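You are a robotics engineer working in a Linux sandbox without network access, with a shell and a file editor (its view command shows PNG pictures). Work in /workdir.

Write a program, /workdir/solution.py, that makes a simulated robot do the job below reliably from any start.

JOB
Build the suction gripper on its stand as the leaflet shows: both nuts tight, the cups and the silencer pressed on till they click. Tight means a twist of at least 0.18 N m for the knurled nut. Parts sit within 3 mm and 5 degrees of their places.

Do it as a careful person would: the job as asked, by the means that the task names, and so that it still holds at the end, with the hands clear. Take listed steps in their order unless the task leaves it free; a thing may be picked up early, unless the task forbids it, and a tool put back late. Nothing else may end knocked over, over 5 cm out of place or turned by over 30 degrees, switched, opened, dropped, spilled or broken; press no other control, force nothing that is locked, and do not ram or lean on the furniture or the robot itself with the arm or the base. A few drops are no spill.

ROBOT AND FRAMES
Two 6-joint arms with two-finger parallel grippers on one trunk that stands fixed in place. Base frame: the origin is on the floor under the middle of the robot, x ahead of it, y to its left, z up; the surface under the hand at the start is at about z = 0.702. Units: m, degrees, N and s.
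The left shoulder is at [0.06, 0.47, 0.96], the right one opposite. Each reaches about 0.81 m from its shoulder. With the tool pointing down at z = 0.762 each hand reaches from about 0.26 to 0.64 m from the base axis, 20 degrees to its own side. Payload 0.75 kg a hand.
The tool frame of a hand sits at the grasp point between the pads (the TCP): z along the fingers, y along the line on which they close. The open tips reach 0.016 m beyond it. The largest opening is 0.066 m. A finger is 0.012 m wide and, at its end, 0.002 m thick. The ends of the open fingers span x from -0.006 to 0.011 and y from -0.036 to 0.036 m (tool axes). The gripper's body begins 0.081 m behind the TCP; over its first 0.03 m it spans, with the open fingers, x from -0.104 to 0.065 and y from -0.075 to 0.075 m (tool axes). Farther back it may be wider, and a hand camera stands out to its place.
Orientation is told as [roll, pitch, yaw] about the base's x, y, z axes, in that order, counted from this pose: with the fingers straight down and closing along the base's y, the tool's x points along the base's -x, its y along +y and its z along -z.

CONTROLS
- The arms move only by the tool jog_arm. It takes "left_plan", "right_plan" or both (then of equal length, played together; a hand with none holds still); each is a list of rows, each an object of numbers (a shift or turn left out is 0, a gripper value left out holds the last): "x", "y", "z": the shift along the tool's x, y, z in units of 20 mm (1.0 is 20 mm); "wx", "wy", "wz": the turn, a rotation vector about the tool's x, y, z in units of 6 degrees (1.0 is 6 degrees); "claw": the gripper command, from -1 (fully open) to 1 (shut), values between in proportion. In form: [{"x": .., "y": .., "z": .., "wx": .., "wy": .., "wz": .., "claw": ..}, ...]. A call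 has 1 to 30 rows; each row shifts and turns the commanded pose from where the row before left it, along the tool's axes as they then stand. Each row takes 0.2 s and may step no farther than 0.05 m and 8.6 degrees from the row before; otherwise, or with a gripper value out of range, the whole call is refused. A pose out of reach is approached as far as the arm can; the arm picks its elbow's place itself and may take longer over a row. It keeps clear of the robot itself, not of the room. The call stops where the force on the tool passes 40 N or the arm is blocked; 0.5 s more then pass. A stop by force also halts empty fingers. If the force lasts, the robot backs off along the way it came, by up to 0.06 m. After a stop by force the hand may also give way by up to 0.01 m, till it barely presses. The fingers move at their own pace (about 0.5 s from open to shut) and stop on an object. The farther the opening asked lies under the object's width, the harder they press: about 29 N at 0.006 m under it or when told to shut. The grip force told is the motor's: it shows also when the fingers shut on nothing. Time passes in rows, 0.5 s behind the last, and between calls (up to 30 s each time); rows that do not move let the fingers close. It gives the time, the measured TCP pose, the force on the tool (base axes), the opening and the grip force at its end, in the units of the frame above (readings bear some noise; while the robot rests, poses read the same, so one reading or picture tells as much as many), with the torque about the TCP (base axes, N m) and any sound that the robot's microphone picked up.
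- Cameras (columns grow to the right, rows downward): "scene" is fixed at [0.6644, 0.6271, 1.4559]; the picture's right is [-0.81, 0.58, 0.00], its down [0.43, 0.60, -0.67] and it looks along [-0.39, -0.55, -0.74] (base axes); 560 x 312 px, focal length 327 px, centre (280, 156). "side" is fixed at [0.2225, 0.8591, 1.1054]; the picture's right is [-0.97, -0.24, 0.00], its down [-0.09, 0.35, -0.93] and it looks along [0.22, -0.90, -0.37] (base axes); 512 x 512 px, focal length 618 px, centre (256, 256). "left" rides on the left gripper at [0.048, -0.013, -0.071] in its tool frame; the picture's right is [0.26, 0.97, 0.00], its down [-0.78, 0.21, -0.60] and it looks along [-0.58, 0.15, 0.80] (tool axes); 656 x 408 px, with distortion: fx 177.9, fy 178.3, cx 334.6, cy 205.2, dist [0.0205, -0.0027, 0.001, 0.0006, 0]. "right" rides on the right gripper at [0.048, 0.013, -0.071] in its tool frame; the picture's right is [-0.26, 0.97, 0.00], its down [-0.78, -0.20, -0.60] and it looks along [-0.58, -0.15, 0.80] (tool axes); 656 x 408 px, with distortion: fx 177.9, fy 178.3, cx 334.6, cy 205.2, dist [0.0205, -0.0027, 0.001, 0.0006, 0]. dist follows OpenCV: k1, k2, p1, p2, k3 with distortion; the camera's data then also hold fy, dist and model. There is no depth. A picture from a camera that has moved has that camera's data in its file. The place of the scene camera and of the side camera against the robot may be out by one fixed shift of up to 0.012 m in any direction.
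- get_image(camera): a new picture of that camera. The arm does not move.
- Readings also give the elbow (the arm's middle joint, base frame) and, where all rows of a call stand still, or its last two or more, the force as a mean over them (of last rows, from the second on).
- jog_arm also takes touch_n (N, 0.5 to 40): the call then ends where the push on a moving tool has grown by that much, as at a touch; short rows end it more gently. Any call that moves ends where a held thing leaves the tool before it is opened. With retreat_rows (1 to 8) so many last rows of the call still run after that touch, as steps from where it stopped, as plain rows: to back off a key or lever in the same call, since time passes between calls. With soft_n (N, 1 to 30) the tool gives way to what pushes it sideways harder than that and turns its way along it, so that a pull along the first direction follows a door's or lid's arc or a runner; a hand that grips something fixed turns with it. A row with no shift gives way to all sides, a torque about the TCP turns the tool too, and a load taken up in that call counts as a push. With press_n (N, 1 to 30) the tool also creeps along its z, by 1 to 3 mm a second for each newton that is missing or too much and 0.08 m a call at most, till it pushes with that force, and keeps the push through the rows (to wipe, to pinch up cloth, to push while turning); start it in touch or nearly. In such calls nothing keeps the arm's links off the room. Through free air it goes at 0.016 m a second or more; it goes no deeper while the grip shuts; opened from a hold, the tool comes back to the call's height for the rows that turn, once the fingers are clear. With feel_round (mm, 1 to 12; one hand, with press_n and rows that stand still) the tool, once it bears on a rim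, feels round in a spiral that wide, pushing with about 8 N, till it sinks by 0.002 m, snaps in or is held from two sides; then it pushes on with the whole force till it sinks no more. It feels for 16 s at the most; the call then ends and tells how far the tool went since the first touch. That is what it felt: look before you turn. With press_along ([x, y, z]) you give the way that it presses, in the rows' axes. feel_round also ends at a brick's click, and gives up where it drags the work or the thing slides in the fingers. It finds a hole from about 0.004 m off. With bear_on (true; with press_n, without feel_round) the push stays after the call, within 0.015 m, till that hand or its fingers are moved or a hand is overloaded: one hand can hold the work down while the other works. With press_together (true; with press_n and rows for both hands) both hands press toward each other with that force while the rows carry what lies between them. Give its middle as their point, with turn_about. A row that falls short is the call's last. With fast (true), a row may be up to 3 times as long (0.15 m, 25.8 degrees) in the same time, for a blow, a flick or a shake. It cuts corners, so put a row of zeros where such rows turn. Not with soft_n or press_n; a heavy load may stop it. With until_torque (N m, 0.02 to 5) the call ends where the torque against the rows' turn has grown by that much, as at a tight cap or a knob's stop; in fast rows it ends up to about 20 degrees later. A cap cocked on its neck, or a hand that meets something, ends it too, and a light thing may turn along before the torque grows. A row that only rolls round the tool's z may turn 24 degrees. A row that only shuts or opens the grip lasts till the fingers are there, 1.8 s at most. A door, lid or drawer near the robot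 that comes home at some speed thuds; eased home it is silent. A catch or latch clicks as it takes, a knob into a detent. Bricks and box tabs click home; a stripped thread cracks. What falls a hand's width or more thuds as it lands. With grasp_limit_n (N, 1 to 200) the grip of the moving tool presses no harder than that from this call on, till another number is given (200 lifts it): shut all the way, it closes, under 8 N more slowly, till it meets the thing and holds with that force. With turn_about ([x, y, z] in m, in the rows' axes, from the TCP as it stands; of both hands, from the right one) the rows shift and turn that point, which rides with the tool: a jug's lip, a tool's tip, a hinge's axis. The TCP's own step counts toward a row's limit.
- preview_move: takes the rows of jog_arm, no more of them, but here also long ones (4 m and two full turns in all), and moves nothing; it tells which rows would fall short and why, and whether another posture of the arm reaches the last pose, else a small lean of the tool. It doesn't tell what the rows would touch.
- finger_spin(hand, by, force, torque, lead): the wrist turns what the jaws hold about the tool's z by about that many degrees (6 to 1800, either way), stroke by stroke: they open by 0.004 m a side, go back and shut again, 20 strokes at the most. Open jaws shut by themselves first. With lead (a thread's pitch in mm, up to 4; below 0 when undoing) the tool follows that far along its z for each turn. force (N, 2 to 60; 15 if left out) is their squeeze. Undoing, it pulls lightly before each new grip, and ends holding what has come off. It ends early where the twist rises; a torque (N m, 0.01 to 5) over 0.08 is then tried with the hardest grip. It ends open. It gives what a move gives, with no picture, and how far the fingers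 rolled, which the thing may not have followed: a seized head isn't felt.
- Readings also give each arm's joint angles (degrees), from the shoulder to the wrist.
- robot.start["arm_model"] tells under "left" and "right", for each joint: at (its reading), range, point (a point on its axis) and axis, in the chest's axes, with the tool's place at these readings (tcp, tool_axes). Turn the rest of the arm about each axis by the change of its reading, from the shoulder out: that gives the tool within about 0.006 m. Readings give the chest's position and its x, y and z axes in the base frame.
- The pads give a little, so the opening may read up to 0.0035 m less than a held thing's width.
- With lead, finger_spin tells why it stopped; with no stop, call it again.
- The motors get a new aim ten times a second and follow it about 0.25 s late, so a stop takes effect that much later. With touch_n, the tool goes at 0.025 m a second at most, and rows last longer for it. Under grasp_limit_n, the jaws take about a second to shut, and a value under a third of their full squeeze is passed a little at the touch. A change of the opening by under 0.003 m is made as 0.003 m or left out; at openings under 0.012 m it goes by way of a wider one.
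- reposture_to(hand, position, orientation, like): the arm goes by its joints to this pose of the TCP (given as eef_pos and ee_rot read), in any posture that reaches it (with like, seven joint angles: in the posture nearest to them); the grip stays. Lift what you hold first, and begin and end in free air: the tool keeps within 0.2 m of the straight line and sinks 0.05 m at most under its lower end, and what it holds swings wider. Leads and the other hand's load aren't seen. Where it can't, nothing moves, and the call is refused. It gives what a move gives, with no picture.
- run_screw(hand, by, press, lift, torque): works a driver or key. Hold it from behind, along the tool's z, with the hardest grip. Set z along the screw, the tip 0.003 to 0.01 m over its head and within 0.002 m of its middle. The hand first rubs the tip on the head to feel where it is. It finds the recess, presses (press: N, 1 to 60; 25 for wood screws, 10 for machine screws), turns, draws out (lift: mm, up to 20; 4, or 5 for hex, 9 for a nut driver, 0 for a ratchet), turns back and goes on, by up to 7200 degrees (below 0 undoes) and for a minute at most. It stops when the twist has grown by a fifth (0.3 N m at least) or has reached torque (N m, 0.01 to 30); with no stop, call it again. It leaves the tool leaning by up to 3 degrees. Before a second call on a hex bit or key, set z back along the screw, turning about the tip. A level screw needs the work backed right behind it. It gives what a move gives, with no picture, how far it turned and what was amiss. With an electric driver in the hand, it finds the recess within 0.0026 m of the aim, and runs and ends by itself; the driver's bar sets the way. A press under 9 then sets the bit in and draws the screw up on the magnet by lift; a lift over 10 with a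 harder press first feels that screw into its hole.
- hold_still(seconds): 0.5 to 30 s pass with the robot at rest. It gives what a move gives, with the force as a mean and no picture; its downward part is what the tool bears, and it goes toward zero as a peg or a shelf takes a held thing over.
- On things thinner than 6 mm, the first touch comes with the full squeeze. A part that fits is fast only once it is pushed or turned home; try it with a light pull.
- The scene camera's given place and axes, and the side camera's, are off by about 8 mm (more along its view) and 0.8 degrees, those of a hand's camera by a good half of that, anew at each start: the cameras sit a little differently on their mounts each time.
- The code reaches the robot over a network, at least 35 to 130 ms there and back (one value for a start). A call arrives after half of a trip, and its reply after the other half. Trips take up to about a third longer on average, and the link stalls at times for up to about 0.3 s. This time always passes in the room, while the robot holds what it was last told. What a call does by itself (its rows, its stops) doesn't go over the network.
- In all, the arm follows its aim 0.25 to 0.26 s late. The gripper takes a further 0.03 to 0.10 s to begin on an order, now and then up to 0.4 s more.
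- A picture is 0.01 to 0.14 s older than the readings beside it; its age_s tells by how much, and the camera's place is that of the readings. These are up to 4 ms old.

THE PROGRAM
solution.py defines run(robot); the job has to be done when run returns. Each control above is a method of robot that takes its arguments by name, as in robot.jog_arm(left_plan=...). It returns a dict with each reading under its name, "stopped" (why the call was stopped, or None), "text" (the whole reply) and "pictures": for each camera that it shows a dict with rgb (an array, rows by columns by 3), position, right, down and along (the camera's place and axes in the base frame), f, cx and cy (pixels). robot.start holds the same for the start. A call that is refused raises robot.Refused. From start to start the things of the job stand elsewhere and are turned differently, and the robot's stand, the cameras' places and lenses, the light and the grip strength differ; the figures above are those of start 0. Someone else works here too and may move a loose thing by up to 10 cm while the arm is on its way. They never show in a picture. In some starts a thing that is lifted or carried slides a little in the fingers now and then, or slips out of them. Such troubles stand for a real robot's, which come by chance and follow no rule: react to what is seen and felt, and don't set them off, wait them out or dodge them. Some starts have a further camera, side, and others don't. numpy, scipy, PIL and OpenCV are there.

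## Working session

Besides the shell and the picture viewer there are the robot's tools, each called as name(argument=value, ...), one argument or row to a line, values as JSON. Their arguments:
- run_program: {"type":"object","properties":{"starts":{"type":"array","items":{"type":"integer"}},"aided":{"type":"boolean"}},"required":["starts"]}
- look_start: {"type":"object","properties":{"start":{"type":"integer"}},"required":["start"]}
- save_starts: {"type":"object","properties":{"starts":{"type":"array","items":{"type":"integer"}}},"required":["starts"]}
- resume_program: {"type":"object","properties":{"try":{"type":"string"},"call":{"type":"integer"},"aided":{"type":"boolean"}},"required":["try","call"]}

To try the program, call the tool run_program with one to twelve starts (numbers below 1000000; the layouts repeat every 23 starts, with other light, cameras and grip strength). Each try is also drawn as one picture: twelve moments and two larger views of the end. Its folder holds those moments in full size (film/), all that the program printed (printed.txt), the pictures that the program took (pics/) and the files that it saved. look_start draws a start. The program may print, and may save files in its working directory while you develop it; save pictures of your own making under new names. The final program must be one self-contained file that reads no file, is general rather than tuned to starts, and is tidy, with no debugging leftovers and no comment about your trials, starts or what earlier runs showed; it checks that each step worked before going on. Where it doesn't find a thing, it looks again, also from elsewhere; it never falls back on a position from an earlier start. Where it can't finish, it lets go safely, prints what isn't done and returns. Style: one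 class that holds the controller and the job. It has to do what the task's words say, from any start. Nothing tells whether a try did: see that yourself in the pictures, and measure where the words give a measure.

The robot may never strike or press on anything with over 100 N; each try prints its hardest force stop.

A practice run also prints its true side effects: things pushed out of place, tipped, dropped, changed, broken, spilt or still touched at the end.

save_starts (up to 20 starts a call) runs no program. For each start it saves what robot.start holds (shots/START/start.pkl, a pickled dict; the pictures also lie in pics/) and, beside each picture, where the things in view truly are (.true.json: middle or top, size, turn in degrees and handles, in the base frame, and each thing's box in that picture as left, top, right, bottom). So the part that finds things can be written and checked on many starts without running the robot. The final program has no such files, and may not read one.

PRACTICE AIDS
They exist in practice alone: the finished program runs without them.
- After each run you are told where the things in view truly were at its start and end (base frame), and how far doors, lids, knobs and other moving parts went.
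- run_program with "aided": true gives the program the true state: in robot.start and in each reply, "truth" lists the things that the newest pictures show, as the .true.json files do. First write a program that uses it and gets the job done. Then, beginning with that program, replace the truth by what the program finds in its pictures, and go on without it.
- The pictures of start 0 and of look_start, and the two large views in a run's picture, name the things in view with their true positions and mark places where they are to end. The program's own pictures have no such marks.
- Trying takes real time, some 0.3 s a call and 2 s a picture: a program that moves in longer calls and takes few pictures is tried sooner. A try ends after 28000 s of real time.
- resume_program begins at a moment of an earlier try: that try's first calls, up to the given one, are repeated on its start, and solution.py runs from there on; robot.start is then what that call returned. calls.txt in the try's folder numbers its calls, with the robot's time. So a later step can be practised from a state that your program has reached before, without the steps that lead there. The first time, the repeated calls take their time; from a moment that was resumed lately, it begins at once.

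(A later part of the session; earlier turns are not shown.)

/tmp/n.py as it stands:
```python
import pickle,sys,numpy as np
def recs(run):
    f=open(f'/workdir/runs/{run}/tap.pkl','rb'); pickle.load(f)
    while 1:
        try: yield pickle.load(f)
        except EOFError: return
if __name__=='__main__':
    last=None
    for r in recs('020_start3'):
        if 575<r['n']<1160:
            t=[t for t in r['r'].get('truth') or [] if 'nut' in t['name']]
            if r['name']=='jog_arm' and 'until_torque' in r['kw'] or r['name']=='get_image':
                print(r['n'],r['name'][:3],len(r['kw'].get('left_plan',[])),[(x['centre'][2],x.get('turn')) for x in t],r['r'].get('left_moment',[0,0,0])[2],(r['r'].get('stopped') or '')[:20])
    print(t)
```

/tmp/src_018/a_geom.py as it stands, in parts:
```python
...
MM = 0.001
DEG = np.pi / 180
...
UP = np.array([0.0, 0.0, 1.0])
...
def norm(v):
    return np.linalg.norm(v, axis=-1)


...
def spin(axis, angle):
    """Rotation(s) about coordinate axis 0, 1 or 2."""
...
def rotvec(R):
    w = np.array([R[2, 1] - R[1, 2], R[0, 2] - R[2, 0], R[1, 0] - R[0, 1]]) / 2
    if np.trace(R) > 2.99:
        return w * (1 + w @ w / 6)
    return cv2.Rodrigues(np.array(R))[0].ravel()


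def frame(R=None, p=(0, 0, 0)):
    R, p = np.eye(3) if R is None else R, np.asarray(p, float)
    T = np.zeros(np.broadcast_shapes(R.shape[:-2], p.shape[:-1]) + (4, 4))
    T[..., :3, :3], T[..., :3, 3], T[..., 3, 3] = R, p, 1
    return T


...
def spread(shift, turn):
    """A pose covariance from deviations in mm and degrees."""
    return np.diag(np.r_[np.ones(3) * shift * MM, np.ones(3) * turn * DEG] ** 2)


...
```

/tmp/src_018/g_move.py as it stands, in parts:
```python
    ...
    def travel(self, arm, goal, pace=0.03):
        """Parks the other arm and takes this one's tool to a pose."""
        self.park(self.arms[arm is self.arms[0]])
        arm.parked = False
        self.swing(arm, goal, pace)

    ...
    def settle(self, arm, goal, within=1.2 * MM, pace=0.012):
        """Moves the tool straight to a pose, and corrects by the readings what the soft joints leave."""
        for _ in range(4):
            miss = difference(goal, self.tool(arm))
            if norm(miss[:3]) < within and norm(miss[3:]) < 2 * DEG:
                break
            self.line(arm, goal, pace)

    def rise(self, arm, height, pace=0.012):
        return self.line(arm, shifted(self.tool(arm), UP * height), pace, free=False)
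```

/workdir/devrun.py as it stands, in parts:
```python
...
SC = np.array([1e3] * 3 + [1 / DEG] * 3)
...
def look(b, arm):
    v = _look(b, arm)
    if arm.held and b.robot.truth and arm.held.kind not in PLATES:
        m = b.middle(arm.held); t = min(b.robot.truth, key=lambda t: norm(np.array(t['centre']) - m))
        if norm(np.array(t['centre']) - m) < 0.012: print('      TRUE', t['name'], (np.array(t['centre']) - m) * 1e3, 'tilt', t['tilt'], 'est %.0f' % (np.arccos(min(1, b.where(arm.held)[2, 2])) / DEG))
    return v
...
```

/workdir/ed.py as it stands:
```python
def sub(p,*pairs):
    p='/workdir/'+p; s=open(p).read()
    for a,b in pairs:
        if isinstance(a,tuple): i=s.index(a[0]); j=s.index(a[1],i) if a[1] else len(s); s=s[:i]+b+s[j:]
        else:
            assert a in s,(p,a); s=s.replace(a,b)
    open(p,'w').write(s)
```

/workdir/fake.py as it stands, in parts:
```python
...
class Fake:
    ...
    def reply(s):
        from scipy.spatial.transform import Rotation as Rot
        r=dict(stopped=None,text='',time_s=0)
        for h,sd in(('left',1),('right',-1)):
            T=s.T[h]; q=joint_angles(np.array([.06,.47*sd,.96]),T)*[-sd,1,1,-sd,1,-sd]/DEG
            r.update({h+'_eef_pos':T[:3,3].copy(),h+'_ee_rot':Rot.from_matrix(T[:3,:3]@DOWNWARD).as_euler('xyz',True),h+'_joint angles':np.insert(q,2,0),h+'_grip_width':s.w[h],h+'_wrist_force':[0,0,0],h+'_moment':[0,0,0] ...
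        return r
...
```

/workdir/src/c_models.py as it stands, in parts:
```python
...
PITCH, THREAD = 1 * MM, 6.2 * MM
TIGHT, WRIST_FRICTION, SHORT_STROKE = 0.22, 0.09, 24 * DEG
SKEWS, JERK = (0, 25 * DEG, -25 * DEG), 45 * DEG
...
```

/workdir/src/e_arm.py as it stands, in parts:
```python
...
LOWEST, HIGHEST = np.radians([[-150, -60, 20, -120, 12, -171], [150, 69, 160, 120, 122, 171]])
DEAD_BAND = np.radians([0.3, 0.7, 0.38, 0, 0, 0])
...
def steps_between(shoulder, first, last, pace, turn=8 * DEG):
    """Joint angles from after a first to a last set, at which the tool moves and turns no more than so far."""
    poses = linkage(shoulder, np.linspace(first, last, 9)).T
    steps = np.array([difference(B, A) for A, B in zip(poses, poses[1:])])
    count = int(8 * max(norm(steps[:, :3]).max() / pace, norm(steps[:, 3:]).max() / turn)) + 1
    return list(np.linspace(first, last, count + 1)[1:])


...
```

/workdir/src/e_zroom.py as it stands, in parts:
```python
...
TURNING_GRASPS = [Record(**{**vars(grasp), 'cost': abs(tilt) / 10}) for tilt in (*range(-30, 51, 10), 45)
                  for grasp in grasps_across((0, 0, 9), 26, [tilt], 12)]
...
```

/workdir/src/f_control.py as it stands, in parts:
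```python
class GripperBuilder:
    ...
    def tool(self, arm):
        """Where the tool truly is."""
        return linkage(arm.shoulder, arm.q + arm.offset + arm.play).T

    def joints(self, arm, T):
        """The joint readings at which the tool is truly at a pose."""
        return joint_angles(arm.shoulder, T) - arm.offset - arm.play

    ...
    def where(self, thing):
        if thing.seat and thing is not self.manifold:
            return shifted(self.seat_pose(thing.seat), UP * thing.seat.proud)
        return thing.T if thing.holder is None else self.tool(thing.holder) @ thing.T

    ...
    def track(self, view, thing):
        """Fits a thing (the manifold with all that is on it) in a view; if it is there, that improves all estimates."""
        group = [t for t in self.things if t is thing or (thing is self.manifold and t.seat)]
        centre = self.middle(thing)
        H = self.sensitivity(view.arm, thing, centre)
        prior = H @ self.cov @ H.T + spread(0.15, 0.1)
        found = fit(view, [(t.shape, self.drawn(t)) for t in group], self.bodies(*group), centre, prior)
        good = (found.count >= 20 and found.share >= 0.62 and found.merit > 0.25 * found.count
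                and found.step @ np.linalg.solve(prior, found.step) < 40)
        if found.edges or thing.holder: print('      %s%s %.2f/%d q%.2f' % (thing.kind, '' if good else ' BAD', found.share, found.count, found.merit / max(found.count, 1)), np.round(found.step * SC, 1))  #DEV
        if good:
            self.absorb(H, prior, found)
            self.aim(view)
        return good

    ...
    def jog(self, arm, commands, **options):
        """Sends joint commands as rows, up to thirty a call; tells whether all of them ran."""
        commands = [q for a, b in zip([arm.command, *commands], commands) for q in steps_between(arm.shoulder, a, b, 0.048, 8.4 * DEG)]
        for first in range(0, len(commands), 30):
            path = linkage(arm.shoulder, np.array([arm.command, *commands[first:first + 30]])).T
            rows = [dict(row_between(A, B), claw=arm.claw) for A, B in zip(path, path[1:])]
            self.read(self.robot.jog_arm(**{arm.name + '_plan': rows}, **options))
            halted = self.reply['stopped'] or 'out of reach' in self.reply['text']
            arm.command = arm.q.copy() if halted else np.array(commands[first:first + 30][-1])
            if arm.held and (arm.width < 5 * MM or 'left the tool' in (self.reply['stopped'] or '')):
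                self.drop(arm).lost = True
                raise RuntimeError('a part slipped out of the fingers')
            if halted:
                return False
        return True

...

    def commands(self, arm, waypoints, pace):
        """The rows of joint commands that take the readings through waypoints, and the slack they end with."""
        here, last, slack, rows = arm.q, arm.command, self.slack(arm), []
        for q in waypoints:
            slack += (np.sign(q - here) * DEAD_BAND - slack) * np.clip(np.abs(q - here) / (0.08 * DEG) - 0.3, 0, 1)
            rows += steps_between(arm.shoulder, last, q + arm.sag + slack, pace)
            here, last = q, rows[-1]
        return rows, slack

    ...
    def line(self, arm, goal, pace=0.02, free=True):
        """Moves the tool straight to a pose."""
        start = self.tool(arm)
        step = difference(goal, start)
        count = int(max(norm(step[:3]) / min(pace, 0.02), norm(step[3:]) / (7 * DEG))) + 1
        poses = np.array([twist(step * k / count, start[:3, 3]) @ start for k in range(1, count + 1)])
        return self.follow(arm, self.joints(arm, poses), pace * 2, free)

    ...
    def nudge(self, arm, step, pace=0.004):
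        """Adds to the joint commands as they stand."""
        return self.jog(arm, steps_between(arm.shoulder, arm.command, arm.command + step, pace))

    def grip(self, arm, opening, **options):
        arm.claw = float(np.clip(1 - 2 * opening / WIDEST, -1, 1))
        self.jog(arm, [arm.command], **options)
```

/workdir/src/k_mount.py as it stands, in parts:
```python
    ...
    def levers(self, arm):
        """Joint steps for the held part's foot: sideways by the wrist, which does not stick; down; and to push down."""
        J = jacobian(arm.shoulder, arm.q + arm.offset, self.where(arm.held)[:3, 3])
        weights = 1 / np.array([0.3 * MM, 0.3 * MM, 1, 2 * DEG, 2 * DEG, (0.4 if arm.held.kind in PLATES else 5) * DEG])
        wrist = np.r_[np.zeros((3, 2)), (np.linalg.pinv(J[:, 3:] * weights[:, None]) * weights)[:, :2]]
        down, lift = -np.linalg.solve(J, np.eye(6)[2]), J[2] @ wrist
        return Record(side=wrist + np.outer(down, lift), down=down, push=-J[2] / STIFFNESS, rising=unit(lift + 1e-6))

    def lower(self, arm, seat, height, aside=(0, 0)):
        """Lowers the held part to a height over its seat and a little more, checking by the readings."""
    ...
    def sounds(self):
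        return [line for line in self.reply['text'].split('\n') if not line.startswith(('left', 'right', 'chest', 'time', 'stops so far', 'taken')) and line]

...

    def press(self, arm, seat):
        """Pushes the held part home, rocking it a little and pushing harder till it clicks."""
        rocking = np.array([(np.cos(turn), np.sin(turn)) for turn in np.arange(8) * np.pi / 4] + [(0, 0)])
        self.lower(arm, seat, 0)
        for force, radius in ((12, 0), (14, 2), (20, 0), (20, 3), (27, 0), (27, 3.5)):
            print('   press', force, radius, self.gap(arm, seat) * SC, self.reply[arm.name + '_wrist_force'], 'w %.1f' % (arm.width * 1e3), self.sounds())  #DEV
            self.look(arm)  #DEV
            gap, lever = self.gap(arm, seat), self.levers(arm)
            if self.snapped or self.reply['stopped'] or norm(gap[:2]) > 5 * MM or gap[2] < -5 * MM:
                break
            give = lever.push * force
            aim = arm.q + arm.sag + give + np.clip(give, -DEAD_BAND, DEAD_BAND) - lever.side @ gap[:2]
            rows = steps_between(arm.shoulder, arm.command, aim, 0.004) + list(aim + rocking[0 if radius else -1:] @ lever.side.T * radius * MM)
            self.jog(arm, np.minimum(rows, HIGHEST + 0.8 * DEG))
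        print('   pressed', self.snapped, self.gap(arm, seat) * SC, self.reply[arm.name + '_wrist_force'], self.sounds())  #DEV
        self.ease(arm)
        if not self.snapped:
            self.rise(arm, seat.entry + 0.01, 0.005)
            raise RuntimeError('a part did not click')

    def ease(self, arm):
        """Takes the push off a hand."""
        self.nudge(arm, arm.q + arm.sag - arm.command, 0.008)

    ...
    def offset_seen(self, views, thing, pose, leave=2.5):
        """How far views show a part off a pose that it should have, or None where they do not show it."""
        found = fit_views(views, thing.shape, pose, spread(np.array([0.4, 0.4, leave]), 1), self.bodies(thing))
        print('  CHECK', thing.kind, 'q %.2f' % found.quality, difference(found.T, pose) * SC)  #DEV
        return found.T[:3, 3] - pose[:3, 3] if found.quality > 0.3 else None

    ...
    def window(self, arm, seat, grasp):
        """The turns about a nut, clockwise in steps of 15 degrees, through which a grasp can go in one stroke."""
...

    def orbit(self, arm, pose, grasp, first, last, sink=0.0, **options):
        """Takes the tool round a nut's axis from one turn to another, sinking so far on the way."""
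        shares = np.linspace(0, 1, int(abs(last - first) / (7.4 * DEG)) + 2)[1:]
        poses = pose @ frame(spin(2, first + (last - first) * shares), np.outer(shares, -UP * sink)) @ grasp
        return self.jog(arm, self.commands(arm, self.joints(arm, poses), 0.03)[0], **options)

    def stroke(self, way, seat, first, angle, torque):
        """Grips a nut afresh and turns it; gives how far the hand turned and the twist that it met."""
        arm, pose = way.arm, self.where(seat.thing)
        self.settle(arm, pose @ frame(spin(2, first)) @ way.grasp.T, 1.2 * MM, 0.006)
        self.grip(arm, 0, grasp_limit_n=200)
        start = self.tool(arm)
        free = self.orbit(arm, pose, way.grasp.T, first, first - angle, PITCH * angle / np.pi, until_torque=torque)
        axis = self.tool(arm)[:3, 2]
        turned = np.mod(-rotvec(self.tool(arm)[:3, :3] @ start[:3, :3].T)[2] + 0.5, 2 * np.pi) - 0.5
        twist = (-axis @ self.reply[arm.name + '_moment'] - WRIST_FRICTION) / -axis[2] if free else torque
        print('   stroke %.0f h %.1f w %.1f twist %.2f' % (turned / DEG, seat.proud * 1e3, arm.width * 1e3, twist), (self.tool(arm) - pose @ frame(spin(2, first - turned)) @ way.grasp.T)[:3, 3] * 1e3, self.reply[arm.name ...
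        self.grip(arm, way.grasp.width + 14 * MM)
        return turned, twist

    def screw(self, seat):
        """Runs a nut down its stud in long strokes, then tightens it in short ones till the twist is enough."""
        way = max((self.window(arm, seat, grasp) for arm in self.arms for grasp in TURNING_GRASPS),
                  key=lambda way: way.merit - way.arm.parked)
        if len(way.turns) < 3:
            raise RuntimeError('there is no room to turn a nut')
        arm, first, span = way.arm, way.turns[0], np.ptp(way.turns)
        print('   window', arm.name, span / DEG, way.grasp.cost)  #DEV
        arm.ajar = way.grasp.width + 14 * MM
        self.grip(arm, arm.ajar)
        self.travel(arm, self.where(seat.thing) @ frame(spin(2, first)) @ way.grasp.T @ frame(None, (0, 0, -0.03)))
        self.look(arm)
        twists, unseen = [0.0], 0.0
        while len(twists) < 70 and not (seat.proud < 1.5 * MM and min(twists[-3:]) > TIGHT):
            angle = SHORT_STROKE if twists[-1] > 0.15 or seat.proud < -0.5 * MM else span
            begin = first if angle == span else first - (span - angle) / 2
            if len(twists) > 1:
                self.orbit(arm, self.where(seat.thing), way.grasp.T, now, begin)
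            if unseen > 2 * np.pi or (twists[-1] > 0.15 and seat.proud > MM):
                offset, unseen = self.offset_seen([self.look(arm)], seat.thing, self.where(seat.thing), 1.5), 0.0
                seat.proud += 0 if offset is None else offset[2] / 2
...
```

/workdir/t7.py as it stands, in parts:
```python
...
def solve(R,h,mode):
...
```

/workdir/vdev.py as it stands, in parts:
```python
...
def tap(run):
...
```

```bash
cd /workdir
python3 - <<'E'
from ed import sub
sub('src/k_mount.py',
(('    def press(self, arm, seat):','    def ease(self, arm):'),'''    def pushing(self, arm, force):
        """The joint commands at which the held part is pushed down with a force."""
        give = self.levers(arm).push * force
        return np.minimum(arm.q + arm.sag + give + np.clip(give, -DEAD_BAND, DEAD_BAND), HIGHEST + 0.8 * DEG)

    def withstands_pull(self, arm):
        height = self.tool(arm)[2, 3]
        self.nudge(arm, self.pushing(arm, -6.5) - arm.command)
        print('   pull', (self.tool(arm)[2, 3] - height) * 1e3, self.reply[arm.name + '_wrist_force'], self.sounds())  #DEV
        return self.tool(arm)[2, 3] - height < 3 * MM

    def press(self, arm, seat):
        """Pushes the held part home, rocking it and pushing harder till it clicks or is found to be fast."""
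        rocking = np.array([(np.cos(turn), np.sin(turn)) for turn in np.arange(7) * np.pi / 3] + [(0, 0)])
        for pushes in (((14, 1), (16, 2), (19, 3)), ((14, 2), (19, 2), (23, 3.5))):
            self.lower(arm, seat, 3 * MM)
            for force, radius in pushes:
                gap, side, rest = self.gap(arm, seat), self.levers(arm).side, arm.q + arm.sag
                if self.snapped or norm(gap[:2]) > 5 * MM or gap[2] < -4 * MM:
                    break
                aim = self.pushing(arm, force) - side @ gap[:2]
                self.jog(arm, [*steps_between(arm.shoulder, arm.command, aim, 0.005), *(aim + rocking @ side.T * radius * MM),
                               *steps_between(arm.shoulder, aim, rest, 0.012)])
                print('   press', force, radius, self.gap(arm, seat) * SC, self.reply[arm.name + '_wrist_force'], self.sounds())  #DEV
            if not self.snapped:
                self.look(arm)
                self.snapped = self.gap(arm, seat)[2] < 3 * MM and self.withstands_pull(arm)
            if self.snapped:
                return
        self.rise(arm, seat.entry + 0.01, 0.005)
        raise RuntimeError('a part did not click')

'''),
(('    def orbit(self, arm, pose',None),'''    def orbit(self, arm, pose, grasp, first, last, sink=0.0, **options):
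        """Takes the tool round a nut's axis from one turn to another, sinking so far on the way."""
        speed = 3 if options.get('fast') else 1
        shares = np.linspace(0, 1, int(abs(last - first) / (7.6 * DEG * speed)) + 2)[1:]
        poses = pose @ frame(spin(2, first + (last - first) * shares), np.outer(shares, -UP * sink)) @ grasp
        return self.jog(arm, self.commands(arm, self.joints(arm, poses), 0.03 * speed, 8.4 * DEG * speed)[0], **options)

    def stroke(self, way, seat, angle, **options):
        """Grips a nut afresh and turns it, in the middle of the window; tells whether the twist stopped the hand."""
        arm, angle = way.arm, min(angle, np.ptp(way.turns))
        first = way.turns.mean() + angle / 2
        if abs(first - way.now) > 3 * DEG:
            self.orbit(arm, self.where(seat.thing), way.grasp.T, way.now, first)
        if way.turned - way.seen > 2 * np.pi:
            offset, way.seen = self.offset_seen([self.look(arm)], seat.thing, self.where(seat.thing), 1.5), way.turned
            seat.proud += 0 if offset is None else offset[2] / 2
        pose = self.where(seat.thing)
        self.settle(arm, pose @ frame(spin(2, first)) @ way.grasp.T, 1.6 * MM, 0.006)
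        self.grip(arm, 0, grasp_limit_n=200)
        start, width = self.tool(arm), arm.width
        stopped = not self.orbit(arm, pose, way.grasp.T, first, first - angle, min(PITCH * angle / np.pi, seat.proud), **options)
        turned = np.mod(-rotvec(self.tool(arm)[:3, :3] @ start[:3, :3].T)[2] + 0.5, 2 * np.pi) - 0.5
        print('   stroke %.0f/%.0f h %.1f w %.1f %.1f' % (turned / DEG, angle / DEG, seat.proud * 1e3, width * 1e3, arm.width * 1e3), options, (self.tool(arm) - pose @ frame(spin(2, first - turned)) @ way.grasp.T)[:3, 3] * 1e3, self.reply[arm.name + '_moment'][2], (self.reply['stopped'] or '')[8:48], true_nut(self, seat), self.sounds()[bool(stopped):])  #DEV
        self.grip(arm, arm.ajar)
        if abs(width - way.grasp.width) > 4 * MM:
            raise RuntimeError('the fingers missed a nut')
        way.now, way.turned = first - turned, way.turned + turned
        seat.proud = max(seat.proud - PITCH * turned / (2 * np.pi), 0)
        return stopped

    def tighten(self, way, seat):
        """Turns a nut till the fingers slip on it; tells whether it then withstands more than the twist asked for."""
        for _ in range(5):
            self.stroke(way, seat, SHORT_STROKE)
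        tight = self.stroke(way, seat, SHORT_STROKE, until_torque=TIGHT)
        self.stroke(way, seat, SHORT_STROKE)
        return tight

    def screw(self, seat):
        """Runs a nut down its stud in long strokes, and tightens it."""
        way = max((self.window(arm, seat, grasp) for arm in self.arms for grasp in TURNING_GRASPS),
                  key=lambda way: way.merit - way.arm.parked)
        if len(way.turns) < 3:
            raise RuntimeError('there is no room to turn a nut')
        arm, way.now, way.turned, way.seen, stalls = way.arm, way.turns[0], 0.0, 0.0, 0
        print('   window', arm.name, np.ptp(way.turns) / DEG, way.grasp.cost, self.reply[arm.name + '_grip_force'])  #DEV
        arm.ajar = way.grasp.width + 14 * MM
        self.grip(arm, arm.ajar)
        self.travel(arm, self.where(seat.thing) @ frame(spin(2, way.now)) @ way.grasp.T @ frame(None, (0, 0, -0.03)))
        self.look(arm)
        while not seat.done and stalls < 5 and way.turned < 9 * 2 * np.pi:
            if self.stroke(way, seat, 2 * np.pi, until_torque=SEATED):
                stalls += 1
                seat.done = seat.proud < 2 * MM and self.tighten(way, seat)
        probe(self, way, seat)  #DEV
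        self.line(arm, self.tool(arm) @ frame(None, (0, 0, -0.045)), 0.012, free=False)
        if not seat.done:
            raise RuntimeError('a nut did not get tight')
        seat.proud = 0.0
'''))
sub('src/c_models.py',('TIGHT, WRIST_FRICTION, SHORT_STROKE = 0.22, 0.09, 24 * DEG','SEATED, TIGHT, SHORT_STROKE = 0.14, 0.2, 30 * DEG'))
sub('src/f_control.py',
('''        commands = [q for a, b in zip([arm.command, *commands], commands) for q in steps_between(arm.shoulder, a, b, 0.048, 8.4 * DEG)]
''','''        speed = 3 if options.get('fast') else 1
        commands = [q for a, b in zip([arm.command, *commands], commands)
                    for q in steps_between(arm.shoulder, a, b, 0.048 * speed, 8.4 * DEG * speed)]
'''),
('def commands(self, arm, waypoints, pace):','def commands(self, arm, waypoints, *pace):'),
('q + arm.sag + slack, pace)','q + arm.sag + slack, *pace)'),
('''        good = (found.count >= 20 and found.share >= 0.62 and found.merit > 0.25 * found.count
                and found.step @ np.linalg.solve(prior, found.step) < 40)
''','''        good = (found.count >= 20 and found.merit > (0.25 if found.share >= 0.62 else 0.45) * found.count
                and found.share >= 0.48 and found.step @ np.linalg.solve(prior + spread(0.2, 0.2), found.step) < 40)
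'''))
E
sed -n 30,80p src/e_arm.py; cat plan.py; cat why.py; free -m
```

```text
def jacobian(shoulder, q, centre):
    """The shift of a point on the tool, and the tool's turn, for each joint."""
    links = linkage(shoulder, q)
    return np.r_[np.cross(links.axes, centre - np.array(links.points)).T, np.array(links.axes).T]


def joint_angles(shoulder, T):
    """The joint angles for tool poses; the elbow is straight where they are too far away."""
    wrist = T[..., :3, 3] - T[..., :3, 2] * HAND - shoulder
    turn, out, up = np.arctan2(wrist[..., 1], wrist[..., 0]), norm(wrist[..., :2]), wrist[..., 2]
    length, span = norm(UPPER_ARM), norm(wrist)
    lean = np.arctan2(out, up) - np.arccos(np.clip((length ** 2 + span ** 2 - FOREARM ** 2) / (2 * length * span), -1, 1))
    lift = lean - STRAIGHT
    slope = np.arctan2(length * np.cos(lean) - up, out - length * np.sin(lean))
    M = np.swapaxes(spin(2, turn) @ spin(1, slope), -1, -2) @ T[..., :3, :3] @ FLANGE.T
    return np.stack([turn, lift, slope - lift + np.pi / 2, np.arctan2(M[..., 1, 0], -M[..., 2, 0]),
                     np.arccos(np.clip(M[..., 0, 0], -1, 1)), np.arctan2(M[..., 0, 1], M[..., 0, 2])], -1)


def leeway(q):
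    """How far the joints are from the nearest end of their range; for a nearly straight elbow, by the reach left."""
    reach = 2 * FOREARM * (np.cos((LOWEST[2] - STRAIGHT) / 2) - np.cos((q[..., 2] - STRAIGHT) / 2))
    return np.minimum(np.minimum(q - LOWEST, HIGHEST - q).min(-1), reach / 0.12)


def steps_between(shoulder, first, last, pace, turn=8 * DEG):
    """Joint angles from after a first to a last set, at which the tool moves and turns no more than so far."""
    poses = linkage(shoulder, np.linspace(first, last, 9)).T
    steps = np.array([difference(B, A) for A, B in zip(poses, poses[1:])])
    count = int(8 * max(norm(steps[:, :3]).max() / pace, norm(steps[:, 3:]).max() / turn)) + 1
    return list(np.linspace(first, last, count + 1)[1:])


def pointing(p, heading=0.0, tilt=0.0, roll=0.0):
    """A tool pose: fingers down, tilted toward a heading, and rolled about themselves."""
    return frame(spin(2, heading) @ spin(1, -np.asarray(tilt)) @ DOWNWARD @ spin(2, roll), p)


def lever(R, offset):
    """Carries a small motion from axes R to the outer axes and to a point at an offset."""
    return np.block([[R, np.cross(R.T, offset).T], [np.zeros((3, 3)), R]])


def row_between(A, B):
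    step = inverse(A) @ B
    return dict(zip(('x', 'y', 'z', 'wx', 'wy', 'wz'),
                    np.r_[step[:3, 3] / 0.02, rotvec(step[:3, :3]) / (6 * DEG)].tolist()))
# offline planner test: python3 plan.py 0 1 2 ...   (kinematics only)
from vdev import *
import io,contextlib
STANDS=pickle.load(open('/workdir/stands.pkl','rb'))
STANDS.update({0:(.455,.07),3:(.505,.02),2:(.505,-.03),4:(.455,.07),9:(.405,.07),14:(.505,-.18),7:(.555,-.03),13:(.455,-.03),21:(.405,.02),22:(.555,-.13),18:(.455,-.08),15:(.455,.07),12:(.455,.02)})
def build(n,seed=0):
    st=pickle.load(open(f'/workdir/shots/{n}/start.pkl','rb')); b=GripperBuilder(Record(start=st,Refused=KeyError)); rng=np.random.default_rng(n+100*seed)
    def put(kind,T): t=next(t for t in b.of(kind) if t.lost); t.T,t.lost,t.sure=T,False,True; return t
    put('stand',frame(spin(2,-np.pi/2),(*STANDS[n],TABLE))); put('leaflet',b.stand.T@frame(None,(0.02,0.11,0)))
    tr=truth(n); stems=[]
    for t in tr:
        k=KIND.get(t['name']); c=np.array(t['centre'])
        if k=='manifold': put(k,tpose(t))
        elif k=='keeper': put(k,tpose(t)); put('feet',shifted(tpose(t),-UP*.014))
        elif k in('stem','spacer'): put(k,frame(None,c-SHAPES[k].centre)); stems.append(c); yaw=t['yaw']
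        elif k:
            best=None
            for h in rng.random(30)*2*np.pi:
                R=spin(2,h)@spin(1,t['tilt']*DEG); T=frame(R,c-R@SHAPES[k].centre); g=clearance(T[None],part_points(SHAPES[k],np.eye(4)),b.bodies(),floor=0)[0]
                if best is None or g>best[0]: best=g,T
                if g>0.001: break
            put(k,best[1])
    R=spin(2,(yaw+90)*DEG); put('rack',frame(R,np.r_[np.mean(stems,0)[:2],TABLE]+R@[.025,0,0]))
    for t in b.things:
        while t.lost and t.kind!='board':
            p=np.array([b.stand.T[0,3]+rng.uniform(-.18,.1),rng.uniform(.15,.45) if t.kind=='silencer' else rng.uniform(-.45,-.1),0])
            T=resting(t.shape,spin(2,rng.random()*6.3)@spin(1,DEG*(91 if t.kind=='silencer' else rng.choice([0,0,90]))),p)
            if clearance(T[None],part_points(t.shape,np.eye(4)),b.obstacles(),floor=0)[0]>.006: t.T,t.lost,t.sure=T,False,True
    b.log=[]
    def take(leg):
        arm,t=leg.arm,leg.thing; t.T=t.T@leg.start; arm.held,t.holder,t.grasp=t,arm,leg.grasp
        t.T=twist(np.r_[rng.normal()*MM,0,rng.normal()*MM,0,rng.normal()*(0.7 if t.kind in PLATES else 2)*DEG,0],leg.grasp.pinch)@inverse(leg.grasp.T); b.log.append('%s%s%.0f'%(t.kind[:3],leg.arm.name[0].upper(),leg.cost)+'s'*bool(leg.skew)+'e'*bool(leg.grasp.toll==4)+'l'*bool(leg.grasp.toll==3.5))
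    def put_down(arm,goal): t=arm.held; arm.held=t.holder=None; t.T=goal@twist(np.r_[rng.normal(size=2)*2*MM*(goal[2,2]>.9),0,0,0,0],np.zeros(3)); t.failures+=.2; b.log.append('v' if goal[2,2]>.9 else '_')
    def mount(arm,seat):
        t=arm.held; tool=b.seat_pose(seat)@inverse(t.T); arm.held=t.holder=None; t.T=b.seat_pose(seat); b.log[-1]+='(%.0f)'%(np.arccos(-tool[2,2])/DEG)
        t.seat,seat.thing,seat.done=seat,t,True
        if seat.kind=='nut': w=max((b.window(a,seat,g) for a in b.arms for g in TURNING_GRASPS),key=lambda w:w.merit); b.log[-1]+='w%d/%d'%(15*len(w.turns)-15,w.grasp.cost*10)
    b.take,b.put_down,b.mount=take,put_down,mount; b.back_off=lambda:b.log.append('!'); b.sounds=lambda:''
    return b
if __name__=='__main__':
    for n in map(int,sys.argv[1:]):
        b=build(n%23,n//23); t0=time.process_time(); res='ok'
        with contextlib.redirect_stdout(io.StringIO()):
            try:
                for k,seat in enumerate(b.seats): b.fill(seat)
            except RuntimeError as e: res='FAIL %d %s %s'%(k,seat.kind,e)
        print(n,STANDS[n%23],res,'cpu %.0f'%(time.process_time()-t0),' '.join(b.log[:70]),flush=True)
from plan import *
def why(b,t,seat):
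    G=GRASPS[t.kind]; beta=lambda g: 'e' if np.isinf(g.cost) else '%d'%round(np.arctan2(g.T[0,2],-g.T[2,2])/DEG)
    print(t.kind,b.middle(t)*1e3,'axis',t.T[:3,2],'x',t.T[:3,0],'seat',b.seat_pose(seat)[:3,3]*1e3)
    for arm in b.arms:
        for name,bodies in(('all',b.obstacles(t)),('none',[])):
            c=b.take_costs(arm,t,bodies).min(1); e=b.seat_costs(arm,seat,G,bodies).min(1)
            print(' ',arm.name,name,'take',' '.join('%s:%.0f'%(beta(g),x) for g,x in zip(G,c) if x<99),'| seat',' '.join('%s:%.0f'%(beta(g),x) for g,x in zip(G,e) if x<99))
    print('  stops',len(b.stopovers(t)))
if __name__=='__main__':
  for n in map(int,sys.argv[1:]):
    b=build(n%23,n//23); import plan; plan.MOST_TRIES=6; b.fill.__func__.__globals__['MOST_TRIES']=6
    with contextlib.redirect_stdout(io.StringIO()):
        try:
            for k,seat in enumerate(b.seats): b.fill(seat)
        except RuntimeError as e: pass
    print(n,STANDS[n%23],k,' '.join(b.log[-8:]))
    for t in b.of(seat.kind): why(b,t,seat)
               total        used        free      shared  buff/cache   available
Mem:            3984         319        3709          13         157        3664
Swap:              0           0           0
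```

```bash
cd /workdir; cat src/d_vision.py src/d_zfind.py; cat stock.py
```

```text
# ---------------------------------------------------------------- pictures

def make_view(picture, pose):
    """A white-balanced picture with its lens and its camera's pose."""
    rgb = picture['rgb'].astype(np.float32)
    sample = rgb[::4, ::4].reshape(-1, 3)
    grey = sample[np.ptp(sample, axis=1) < 0.25 * sample.max(1)]
    level = grey.sum(1)
    white = np.median(grey[level >= np.percentile(level, 75)], axis=0)
    lens = np.array([[picture['f'], 0, picture['cx']], [0, picture.get('fy', picture['f']), picture['cy']], [0, 0, 1]])
    return Record(rgb=rgb / (white / white.mean() * max(white.mean(), 110)), lens=lens, T=pose,
                  bend=np.array(picture.get('dist', np.zeros(5)), float), blinds=[])


def camera_pose(picture):
    U, _, V = np.linalg.svd(np.array([picture['right'], picture['down'], picture['along']]).T)
    return frame(U @ V, picture['position'])


def project(view, points):
    """Pixels of points; those behind or far beside the camera land outside the picture."""
    c = (points - view.T[:3, 3]) @ view.T[:3, :3]
    xy = c[..., :2] / np.maximum(c[..., 2:], 1e-4)
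    x, y = np.moveaxis(xy * np.minimum(1, 2.6 / np.maximum(norm(xy), 1e-9))[..., None], -1, 0)
    k1, k2, p1, p2 = view.bend[:4]
    r = x * x + y * y
    gain = 1 + r * (k1 + r * k2)
    u = x * gain + 2 * p1 * x * y + p2 * (r + 2 * x * x)
    v = y * gain + 2 * p2 * x * y + p1 * (r + 2 * y * y)
    return np.stack([view.lens[0, 0] * u + view.lens[0, 2], view.lens[1, 1] * v + view.lens[1, 2]], -1)


def sight_lines(view, pixels):
    flat = cv2.undistortPoints(np.array(pixels, float).reshape(-1, 1, 2), view.lens, view.bend).reshape(-1, 2)
    return unit(np.c_[flat, np.ones(len(flat))] @ view.T[:3, :3].T)


def on_level(view, pixels, height):
    """Where the sight lines of pixels meet a level plane."""
    ways = sight_lines(view, pixels)
    return view.T[:3, 3] + ways * ((height - view.T[2, 3]) / np.minimum(ways[:, 2:], -1e-3))


def in_picture(view, pixels, margin=3):
    height, width = view.rgb.shape[:2]
    return ((pixels > margin) & (pixels < (width - 1 - margin, height - 1 - margin))).all(-1)


def sample(image, pixels):
    pixels = pixels.astype(np.float32)
    return cv2.remap(image, pixels[..., 0], pixels[..., 1], cv2.INTER_CUBIC, borderMode=cv2.BORDER_REPLICATE)


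def hidden(view, points, bodies, paints=None):
    """Which points lie behind a body, or in line with a solid of their own paint."""
    eye = view.T[:3, 3]
    ways, reach = unit(points - eye), norm(points - eye)
    result = np.zeros(len(points), bool)
    for s, T in bodies:
        centre = apply(T, s.centre) - eye
        near = np.flatnonzero(~result & (centre @ centre - (ways @ centre) ** 2 < s.radius ** 2))
        if len(near):
            back = np.linalg.inv(T[:3, :3].T)
            local = (eye - T[:3, 3]) @ back, ways[near] @ back
            result[near] = crossings(s, *local, reach[near] - 1.5 * MM)[1].any(1)
            if paints is not None:
                solid, hits = crossings(s, *local, reach[near] + 1)
                result[near] |= (hits & (solid == paints[near, None])).any(1)
    return result


def visible_edges(view, bodies, others):
    """The edge samples of (shape, pose) bodies that a picture should show."""
    eye = view.T[:3, 3]
    rows = []
    for s, T in bodies:
        e = outline(s, np.linalg.solve(T[:3, :3], eye - T[:3, 3]))
        R = T[:3, :3].T
        rows.append(np.c_[apply(T, e[:, :3]), e[:, 3:6] @ R, e[:, 6:9] @ R, e[:, 9]])
    e = np.vstack(rows)
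    e = e[in_picture(view, project(view, e[:, :3])) & (e[:, 9] != PAINT['none'])]
    points, pixels, paints = e[:, :3], project(view, e[:, :3]), e[:, 9].astype(int)
    along = unit(project(view, points + 1e-4 * e[:, 3:6]) - pixels)
    normals = along[:, ::-1] * [1, -1]
    slopes = np.stack([((project(view, points + 1e-5 * axis) - pixels) * normals).sum(1) / 1e-5
                       for axis in np.eye(3)], 1)
    sign = np.sign((slopes * e[:, 6:9]).sum(1))[:, None]
    normals, slopes = normals * sign, slopes * sign
    aside = slopes / np.maximum((slopes ** 2).sum(1), 1.0)[:, None]
    inner = np.isin(paints, (PAINT['hole'], PAINT['throat'], PAINT['crease']))
    probes = points + ~inner[:, None] * aside + (paints == PAINT['throat'])[:, None] * unit(eye - points) * 8 * MM
    blinds = [(s, view.T @ T) for s, T in view.blinds]
    foreign = others + blinds
    drop = (hidden(view, probes, bodies, np.where(inner, -1, paints))
            | hidden(view, points + 2.5 * aside, foreign, np.where(paints <= PAINT['red'], paints, -1))
            | hidden(view, points - 2.5 * aside, foreign))
    faint = ~drop & (paints <= PAINT['dark'])
    faint[faint] = hidden(view, 2 * (points + 1.5 * aside)[faint] - eye, blinds)
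    drop |= faint & np.isin(paints, (PAINT['brass'], PAINT['dark']))
    keep = ~drop & (norm(slopes) > 1)
    return Record(points=points[keep], pixels=pixels[keep], normals=normals[keep], slopes=slopes[keep],
                  paints=paints[keep], faint=faint[keep])


def edge_steps(view, edges, span):
    """How sharply the picture steps, as each edge should, at half pixels across it."""
    offsets = np.arange(-2 * span - 2, 2 * span + 3) / 2
    across = edges.pixels[:, None] + offsets[:, None] * edges.normals[:, None]
    along = edges.normals[:, None, ::-1] * [0.8, -0.8]
    colours = sum(sample(view.rgb, across + k * along) for k in (-1, 0, 1)) / 3
    values = np.einsum('nkc,nc->nk', colours, CHANNEL[edges.paints])
    steps = (values[:, :-4] + values[:, 1:-3] - values[:, 3:-1] - values[:, 4:]) / 2
    polarity = POLARITY[edges.paints][:, None]
    return np.where(polarity == 0, np.abs(steps), steps * polarity) / CONTRAST[edges.paints][:, None]


def edge_peaks(steps):
    """The offset of every step's peak, and its strength (zero where there is none)."""
    left, middle, right = steps[:, :-2], steps[:, 1:-1], steps[:, 2:]
    peak = (middle >= left) & (middle > right) & (middle > 1)
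    fine = 0.5 * (left - right) / np.minimum(left - 2 * middle + right, -1e-6)
    places = (np.arange(middle.shape[1]) - (middle.shape[1] - 1) / 2 + np.where(peak, fine, 0)) / 2
    return places, np.where(peak, middle, 0)


def coarse_step(view, edges, slopes, cov, rng):
    """Searches the whole prior for the motion that lays most edge samples on steps."""
    every = max(1, len(slopes) // 200)
    edges = Record(**{name: value[::every] for name, value in vars(edges).items()})
    slopes = slopes[::every]
    root = np.linalg.cholesky(cov)
    gain = slopes @ root
    sigma = np.percentile(norm(gain), 80)
    span = int(np.clip(3 * sigma + 2, 4, 45))
    strength = edge_peaks(edge_steps(view, edges, span))[1]
    marks = np.sqrt(np.minimum(strength, 8) / 8).astype(np.float32)
    rows, middle = np.arange(len(marks))[:, None] * marks.shape[1], (marks.shape[1] - 1) / 2
    trials, width = rng.normal(size=(6, 900)) * 1.2, max(sigma / 3, 0.8)
    trials[:, 0] = 0
    while True:
        bell = np.exp(-0.5 * (np.arange(-int(5 * width), int(5 * width) + 1) / (2 * width)) ** 2)
        near = np.minimum(cv2.filter2D(marks, -1, bell[None], borderType=cv2.BORDER_CONSTANT), 1).ravel()
        at = np.clip(np.rint(2 * gain @ trials + middle), 0, 2 * middle).astype(int)
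        score = near[rows + at].mean(0) - 0.002 * (trials ** 2).sum(0)
        best = trials[:, np.argsort(-score)[:25]]
        if width < 0.55:
            return root @ best[:, 0]
        scatter = np.linalg.cholesky(np.linalg.inv(np.eye(6) + gain.T @ gain / (len(gain) * 0.25 * width ** 2)))
        trials = np.c_[best, np.repeat(best, 16, axis=1) + scatter @ rng.normal(size=(6, 400))]
        width *= 0.7


def swelling(edges):
    """Blur and sheen widen or narrow outlines and holes a little; this much, in pixels, is left open."""
    holes = np.isin(edges.paints, (PAINT['hole'], PAINT['throat']))
    return 0.6 * np.c_[~holes & (edges.paints != PAINT['crease']), holes]


def fit(view, bodies, others, centre, cov, coarse=True):
    """Moves bodies together, within a prior about a centre, until their edges lie on the picture's.

    Gives the motion, its covariance, the share of edge samples matched, and their number."""
    total, prior, rng = np.zeros(6), np.eye(8), np.random.default_rng(0)
    prior[:6, :6] = np.linalg.inv(cov)
    result = Record(motion=np.eye(4), step=total, cov=cov, share=0.0, count=0, merit=0.0, edges=None)
    for stage in range(4):
        motion = twist(total, centre)
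        edges = visible_edges(view, [(s, motion @ T) for s, T in bodies], others)
        if len(edges.points) < 8:
            return result
        slopes = np.c_[edges.slopes, np.cross(edges.points - centre - total[:3], edges.slopes)]
        if stage == 0 and coarse:
            total = coarse_step(view, edges, slopes, cov, rng)
            continue
        places, strength = edge_peaks(edge_steps(view, edges, 5))
        slopes, step, rows = np.c_[slopes, swelling(edges)], np.zeros(8), np.arange(len(slopes))
        for width in (2.5, 1.7, 1.2, 0.9, 0.8) if stage < 2 else (1.2, 0.9, 0.8):
            misses = places - (slopes @ step)[:, None]
            pick = np.argmax(np.sqrt(strength) * np.exp(-0.5 * (misses / (1.5 * width)) ** 2), axis=1)
            miss, sure = misses[rows, pick], np.minimum(strength[rows, pick], 3) / 3
            weights = sure * np.maximum(1 - (miss / (2 * width)) ** 2, 0) ** 2 / 0.5 ** 2
            info = slopes.T @ (slopes * weights[:, None]) + prior
            step = step + np.linalg.solve(info, slopes.T @ (weights * miss) - prior @ (np.r_[total, 0, 0] + step))
        total = np.r_[total[:3] + step[:3], rotvec(rotation(step[3:6]) @ rotation(total[3:]))]
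        if np.abs(slopes[:, :6] @ step[:6]).max() < 0.6:
            break
    edges.found, edges.miss = (sure > 0) & (np.abs(miss) < 1), miss
    strength = np.minimum(strength, 10)
    merit = np.log((1 + edges.found * strength[rows, pick]) / (1.3 + strength.sum(1) / 5)).sum()
    return Record(motion=twist(total, centre), step=total, cov=np.linalg.inv(info)[:6, :6], swell=step[6:],
                  share=edges.found.sum() / (1e-6 + (edges.found | ~edges.faint).sum()),
                  count=int(edges.found.sum()), merit=merit, edges=edges)


def top_view(view, height, cell):
    """A picture laid out on a level plane around its camera: colours, places, and where it shows that plane."""
    steps = np.arange(-0.33, 0.33, cell)
    places = np.stack(np.broadcast_arrays(view.T[0, 3] + 0.08 + steps[:, None], view.T[1, 3] + steps, height), -1)
    pixels, few = project(view, places), places[::3, ::3]
    blind = hidden(view, few.reshape(-1, 3), [(s, view.T @ T) for s, T in view.blinds]).reshape(few.shape[:2])
    blind = cv2.resize(cv2.dilate(blind.astype(np.uint8), np.ones((3, 3))), pixels.shape[:2]) > 0
    return Record(rgb=sample(cv2.GaussianBlur(view.rgb, (0, 0), 0.8), pixels), places=places,
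                  shown=in_picture(view, pixels) & ~blind)


def plate_guesses(view, s, foot, count=6):
    """The level poses at which the rims of a plate's top face lie on most edges of a picture."""
    cell, level = 0.003, s.blocks[0].corners[:, 2].max()
    rims = outline(s, s.centre + 0.5 * UP)
    rims = rims[(np.abs(rims[:, 2] - level) < 1e-4) & (rims[:, 9] != PAINT['none'])]
    rims = rims[::max(1, len(rims) // 70)]
    top = top_view(view, foot + level, cell)
    grey = np.log(np.maximum(top.rgb[..., 1], 0.05))
    gx, gy = cv2.Sobel(grey, -1, 0, 1), cv2.Sobel(grey, -1, 1, 0)
    strength = np.minimum(np.hypot(gx, gy) / 0.3, 1) * top.shown
    pad = int(s.radius / cell) + 12
    maps = []
    for way in np.arange(12) * np.pi / 12:
        along = cv2.dilate((strength * np.cos(np.arctan2(gy, gx) - way) ** 8).astype(np.float32), np.ones((3, 3)))
        along = np.where(top.shown, along - 0.7 * cv2.blur(along, (11, 11)), 0.12)
        maps.append(np.pad(along.astype(np.float32), pad))
    guesses, size = [], len(grey)
    for yaw in np.arange(0, 2 * np.pi, 3 * DEG):
        cells = np.rint(rims[:, :3] @ spin(2, yaw).T / cell).astype(int) + pad
        ways = np.rint((np.arctan2(rims[:, 7], rims[:, 6]) + yaw) * 12 / np.pi).astype(int) % 12
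        score = sum(maps[way][i:i + size, j:j + size] for (i, j, _), way in zip(cells, ways))
        for _ in range(2):
            i, j = np.unravel_index(score.argmax(), score.shape)
            guesses.append((score[i, j], yaw, top.places[i, j] - UP * level))
            score[max(i - 8, 0):i + 8, max(j - 8, 0):j + 8] = 0
    best = []
    for _, yaw, p in sorted(guesses, key=lambda guess: -guess[0]):
        if all(norm(p - other) > 0.02 or abs(wrap(yaw - turn)) > 10 * DEG for turn, other in best):
            best.append((yaw, p))
    return [frame(spin(2, yaw), p) for yaw, p in best[:count]]


def fit_views(views, s, T, cov, others):
    """Fits a shape to views one after the other; gives its pose and how well they then show it."""
    slop, rest = spread(0.8, 0.5), cov
    for coarse in (True, False):
        finds = []
        for view in views:
            centre = apply(T, s.centre)
            finds.append(fit(view, [(s, T)], others, centre, rest + slop, coarse))
            gain = rest @ np.linalg.inv(rest + slop)
            T = twist(gain @ finds[-1].step, centre) @ T
            rest = rest - gain @ (rest + slop - finds[-1].cov) @ gain.T
        rest = np.linalg.inv(np.linalg.inv(cov) + np.linalg.inv(rest + spread(0.7, 3)))
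    merit, count = sum(found.merit for found in finds), sum(len(found.edges.points) for found in finds if found.edges)
    return Record(T=T, merit=merit, quality=merit / (count + 30), finds=finds)


def directions(tilts, count):
    return [spin(2, 2 * np.pi * k / count) @ spin(1, tilt * DEG)
            for tilt in tilts for k in range(count if tilt % 180 else 1)]


def identify(views, kind, point, others):
    """The pose near a point in which views show a small part best, out of all the ways it may lie."""
    s = SHAPES[kind]
    turns = directions((0, 90), 12)[:7] + directions((35,), 5) if kind in RINGS else (
        directions((0, 180, 90), 12) + directions((50, 130), 7))
    finds = [Record(T=frame(R, point - R @ (s.centre + UP * along))) for R in turns
             for along in {'stem': (-0.014, 0.01), 'silencer': (0.007,)}.get(kind, (0,))]
    for keep, some, shift, turn in ((7, views[:1], 4, 13), (2, views[:3], 3, 10), (1, views, 1.5, 5)):
        tried = []
        for found in finds:
            cov, axis = spread(shift, turn), found.T[:3, 2]
            cov[:3, :3] += np.outer(axis, axis) * (shift / 20 * s.radius) ** 2
            tried.append(fit_views(some, s, found.T, cov, others))
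            sunk = TABLE - apply(tried[-1].T, s.points)[:, 2].min()
            tried[-1].merit -= 5 * len(some) * max(sunk / MM - shift - 2, 0)
        finds = sorted(tried, key=lambda found: -found.merit)[:keep]
    return finds[0]


def covered(view, bodies):
    """A mask of the pixels that bodies cover, with a small margin."""
    height, width = view.rgb.shape[:2]
    pixels = np.stack(np.meshgrid(np.arange(1, width, 3), np.arange(1, height, 3)), -1)
    mask = hidden(view, view.T[:3, 3] + sight_lines(view, pixels), bodies).reshape(pixels.shape[:2])
    return cv2.resize(cv2.dilate(mask.astype(np.uint8), np.ones((3, 3))), (width, height)) > 0


def clues(view, kind, bodies):
    """How much each pixel hints at a part not yet known: by its hue, or else by curved edges left unexplained."""
    soft = cv2.GaussianBlur(view.rgb.astype(np.float32), (0, 0), 0.8)
    known = [(s, T) for s, T in bodies if not s.blocks or s is SHAPES['leaflet']]
    bare = (~covered(view, known) & ~view.blind).astype(np.float32)
    if kind in HUES:
        hue, saturation, value = cv2.split(cv2.cvtColor(soft, cv2.COLOR_RGB2HSV))
        match = (np.abs(wrap((hue - HUES[kind]) * DEG)) < 7 * DEG) & (saturation > 0.2) & (value > 0.1)
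        return cv2.GaussianBlur(bare * match, (0, 0), 4)
    for pixel in visible_edges(view, bodies, []).pixels:
        cv2.circle(bare, pixel.round().astype(int).tolist(), 3, 0, -1)
    grey = np.log(np.maximum(soft.max(2), 0.1))
    gx, gy = cv2.Sobel(grey, -1, 1, 0), cv2.Sobel(grey, -1, 0, 1)
    bare *= np.clip(np.hypot(gx, gy) / 0.5 - 0.2, 0, 1) / (gx * gx + gy * gy + 1e-6)
    xx, xy, yy = (cv2.GaussianBlur(bare * term, (0, 0), 6) for term in (gx * gx, gx * gy, gy * gy))
    return xx + yy - np.hypot(xx - yy, 2 * xy)


def showing(views, point, bodies, within):
    """The views that show a point, the nearest first."""
    near = sorted(views, key=lambda view: norm(view.T[:3, 3] - point))
    return [view for view in near if norm(view.T[:3, 3] - point) < within and in_picture(view, project(view, point), 8)
            and not hidden(view, point[None], bodies + [(s, view.T @ T) for s, T in view.blinds])[0]]


def hints(views, kind, places, bodies):
    """How well views agree that a part of a kind, not yet known, is at each of the places."""
    total, weights = 0, 0.2
    for view in views:
        near = np.flatnonzero(norm(places[:, 0] - view.T[:3, 3]) < 0.35)
        if len(near):
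            pixels, weight, hint = project(view, places[near]), *np.zeros((2, *places.shape[:2]))
            shown = in_picture(view, pixels) & (sample(view.blind.astype(np.float32), pixels) < 0.5)
            weight[near] = shown * np.clip(0.35 - norm(places[near] - view.T[:3, 3]), 0, 0.15)
            hint[near] = sample(clues(view, kind, bodies), pixels)
            total, weights = total + weight * hint, weights + weight
    return total / weights
# offline take_stock on the views of a logged try:  python3 stock.py RUN [k]
from vdev import *
def load(run,k=0):
    st,L=tap(run); f=sorted(glob.glob(f'/workdir/runs/{run}/stock_*.pkl'),key=lambda f:int(f.split('_')[-1][:-4]))[k]
    b=GripperBuilder.__new__(GripperBuilder); vars(b).update(pickle.load(open(f,'rb'))); b.robot=None
    for t in b.things: t.shape=SHAPES[t.kind]
    for v in b._views:
        l=[l for l in L if l['n']==v.n]
        p=dict(l[0]['r']['pictures'][v.arm.name],rgb=rgb(run,l[0])) if l and l[0]['name']=='get_image' else st['pictures'][v.arm.name]
        v.rgb=make_view(p,None).rgb; v.blinds=[(s,inverse(v.arm.mount)@T) for s,T in fingers(v.width)]
    b.circle=lambda point,*a,**k: (print('      (circle)'),showing(b._views,point,[],0.35)[:3])[1]
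    return b,b._views
if __name__=='__main__':
    b,V=load(sys.argv[1],int(sys.argv[2]) if len(sys.argv)>2 else 0); t=time.time(); b.take_stock(V,list(SHAPES)); print('missing',[t.kind for t in b.things if t.lost],'cpu',time.time()-t)
```

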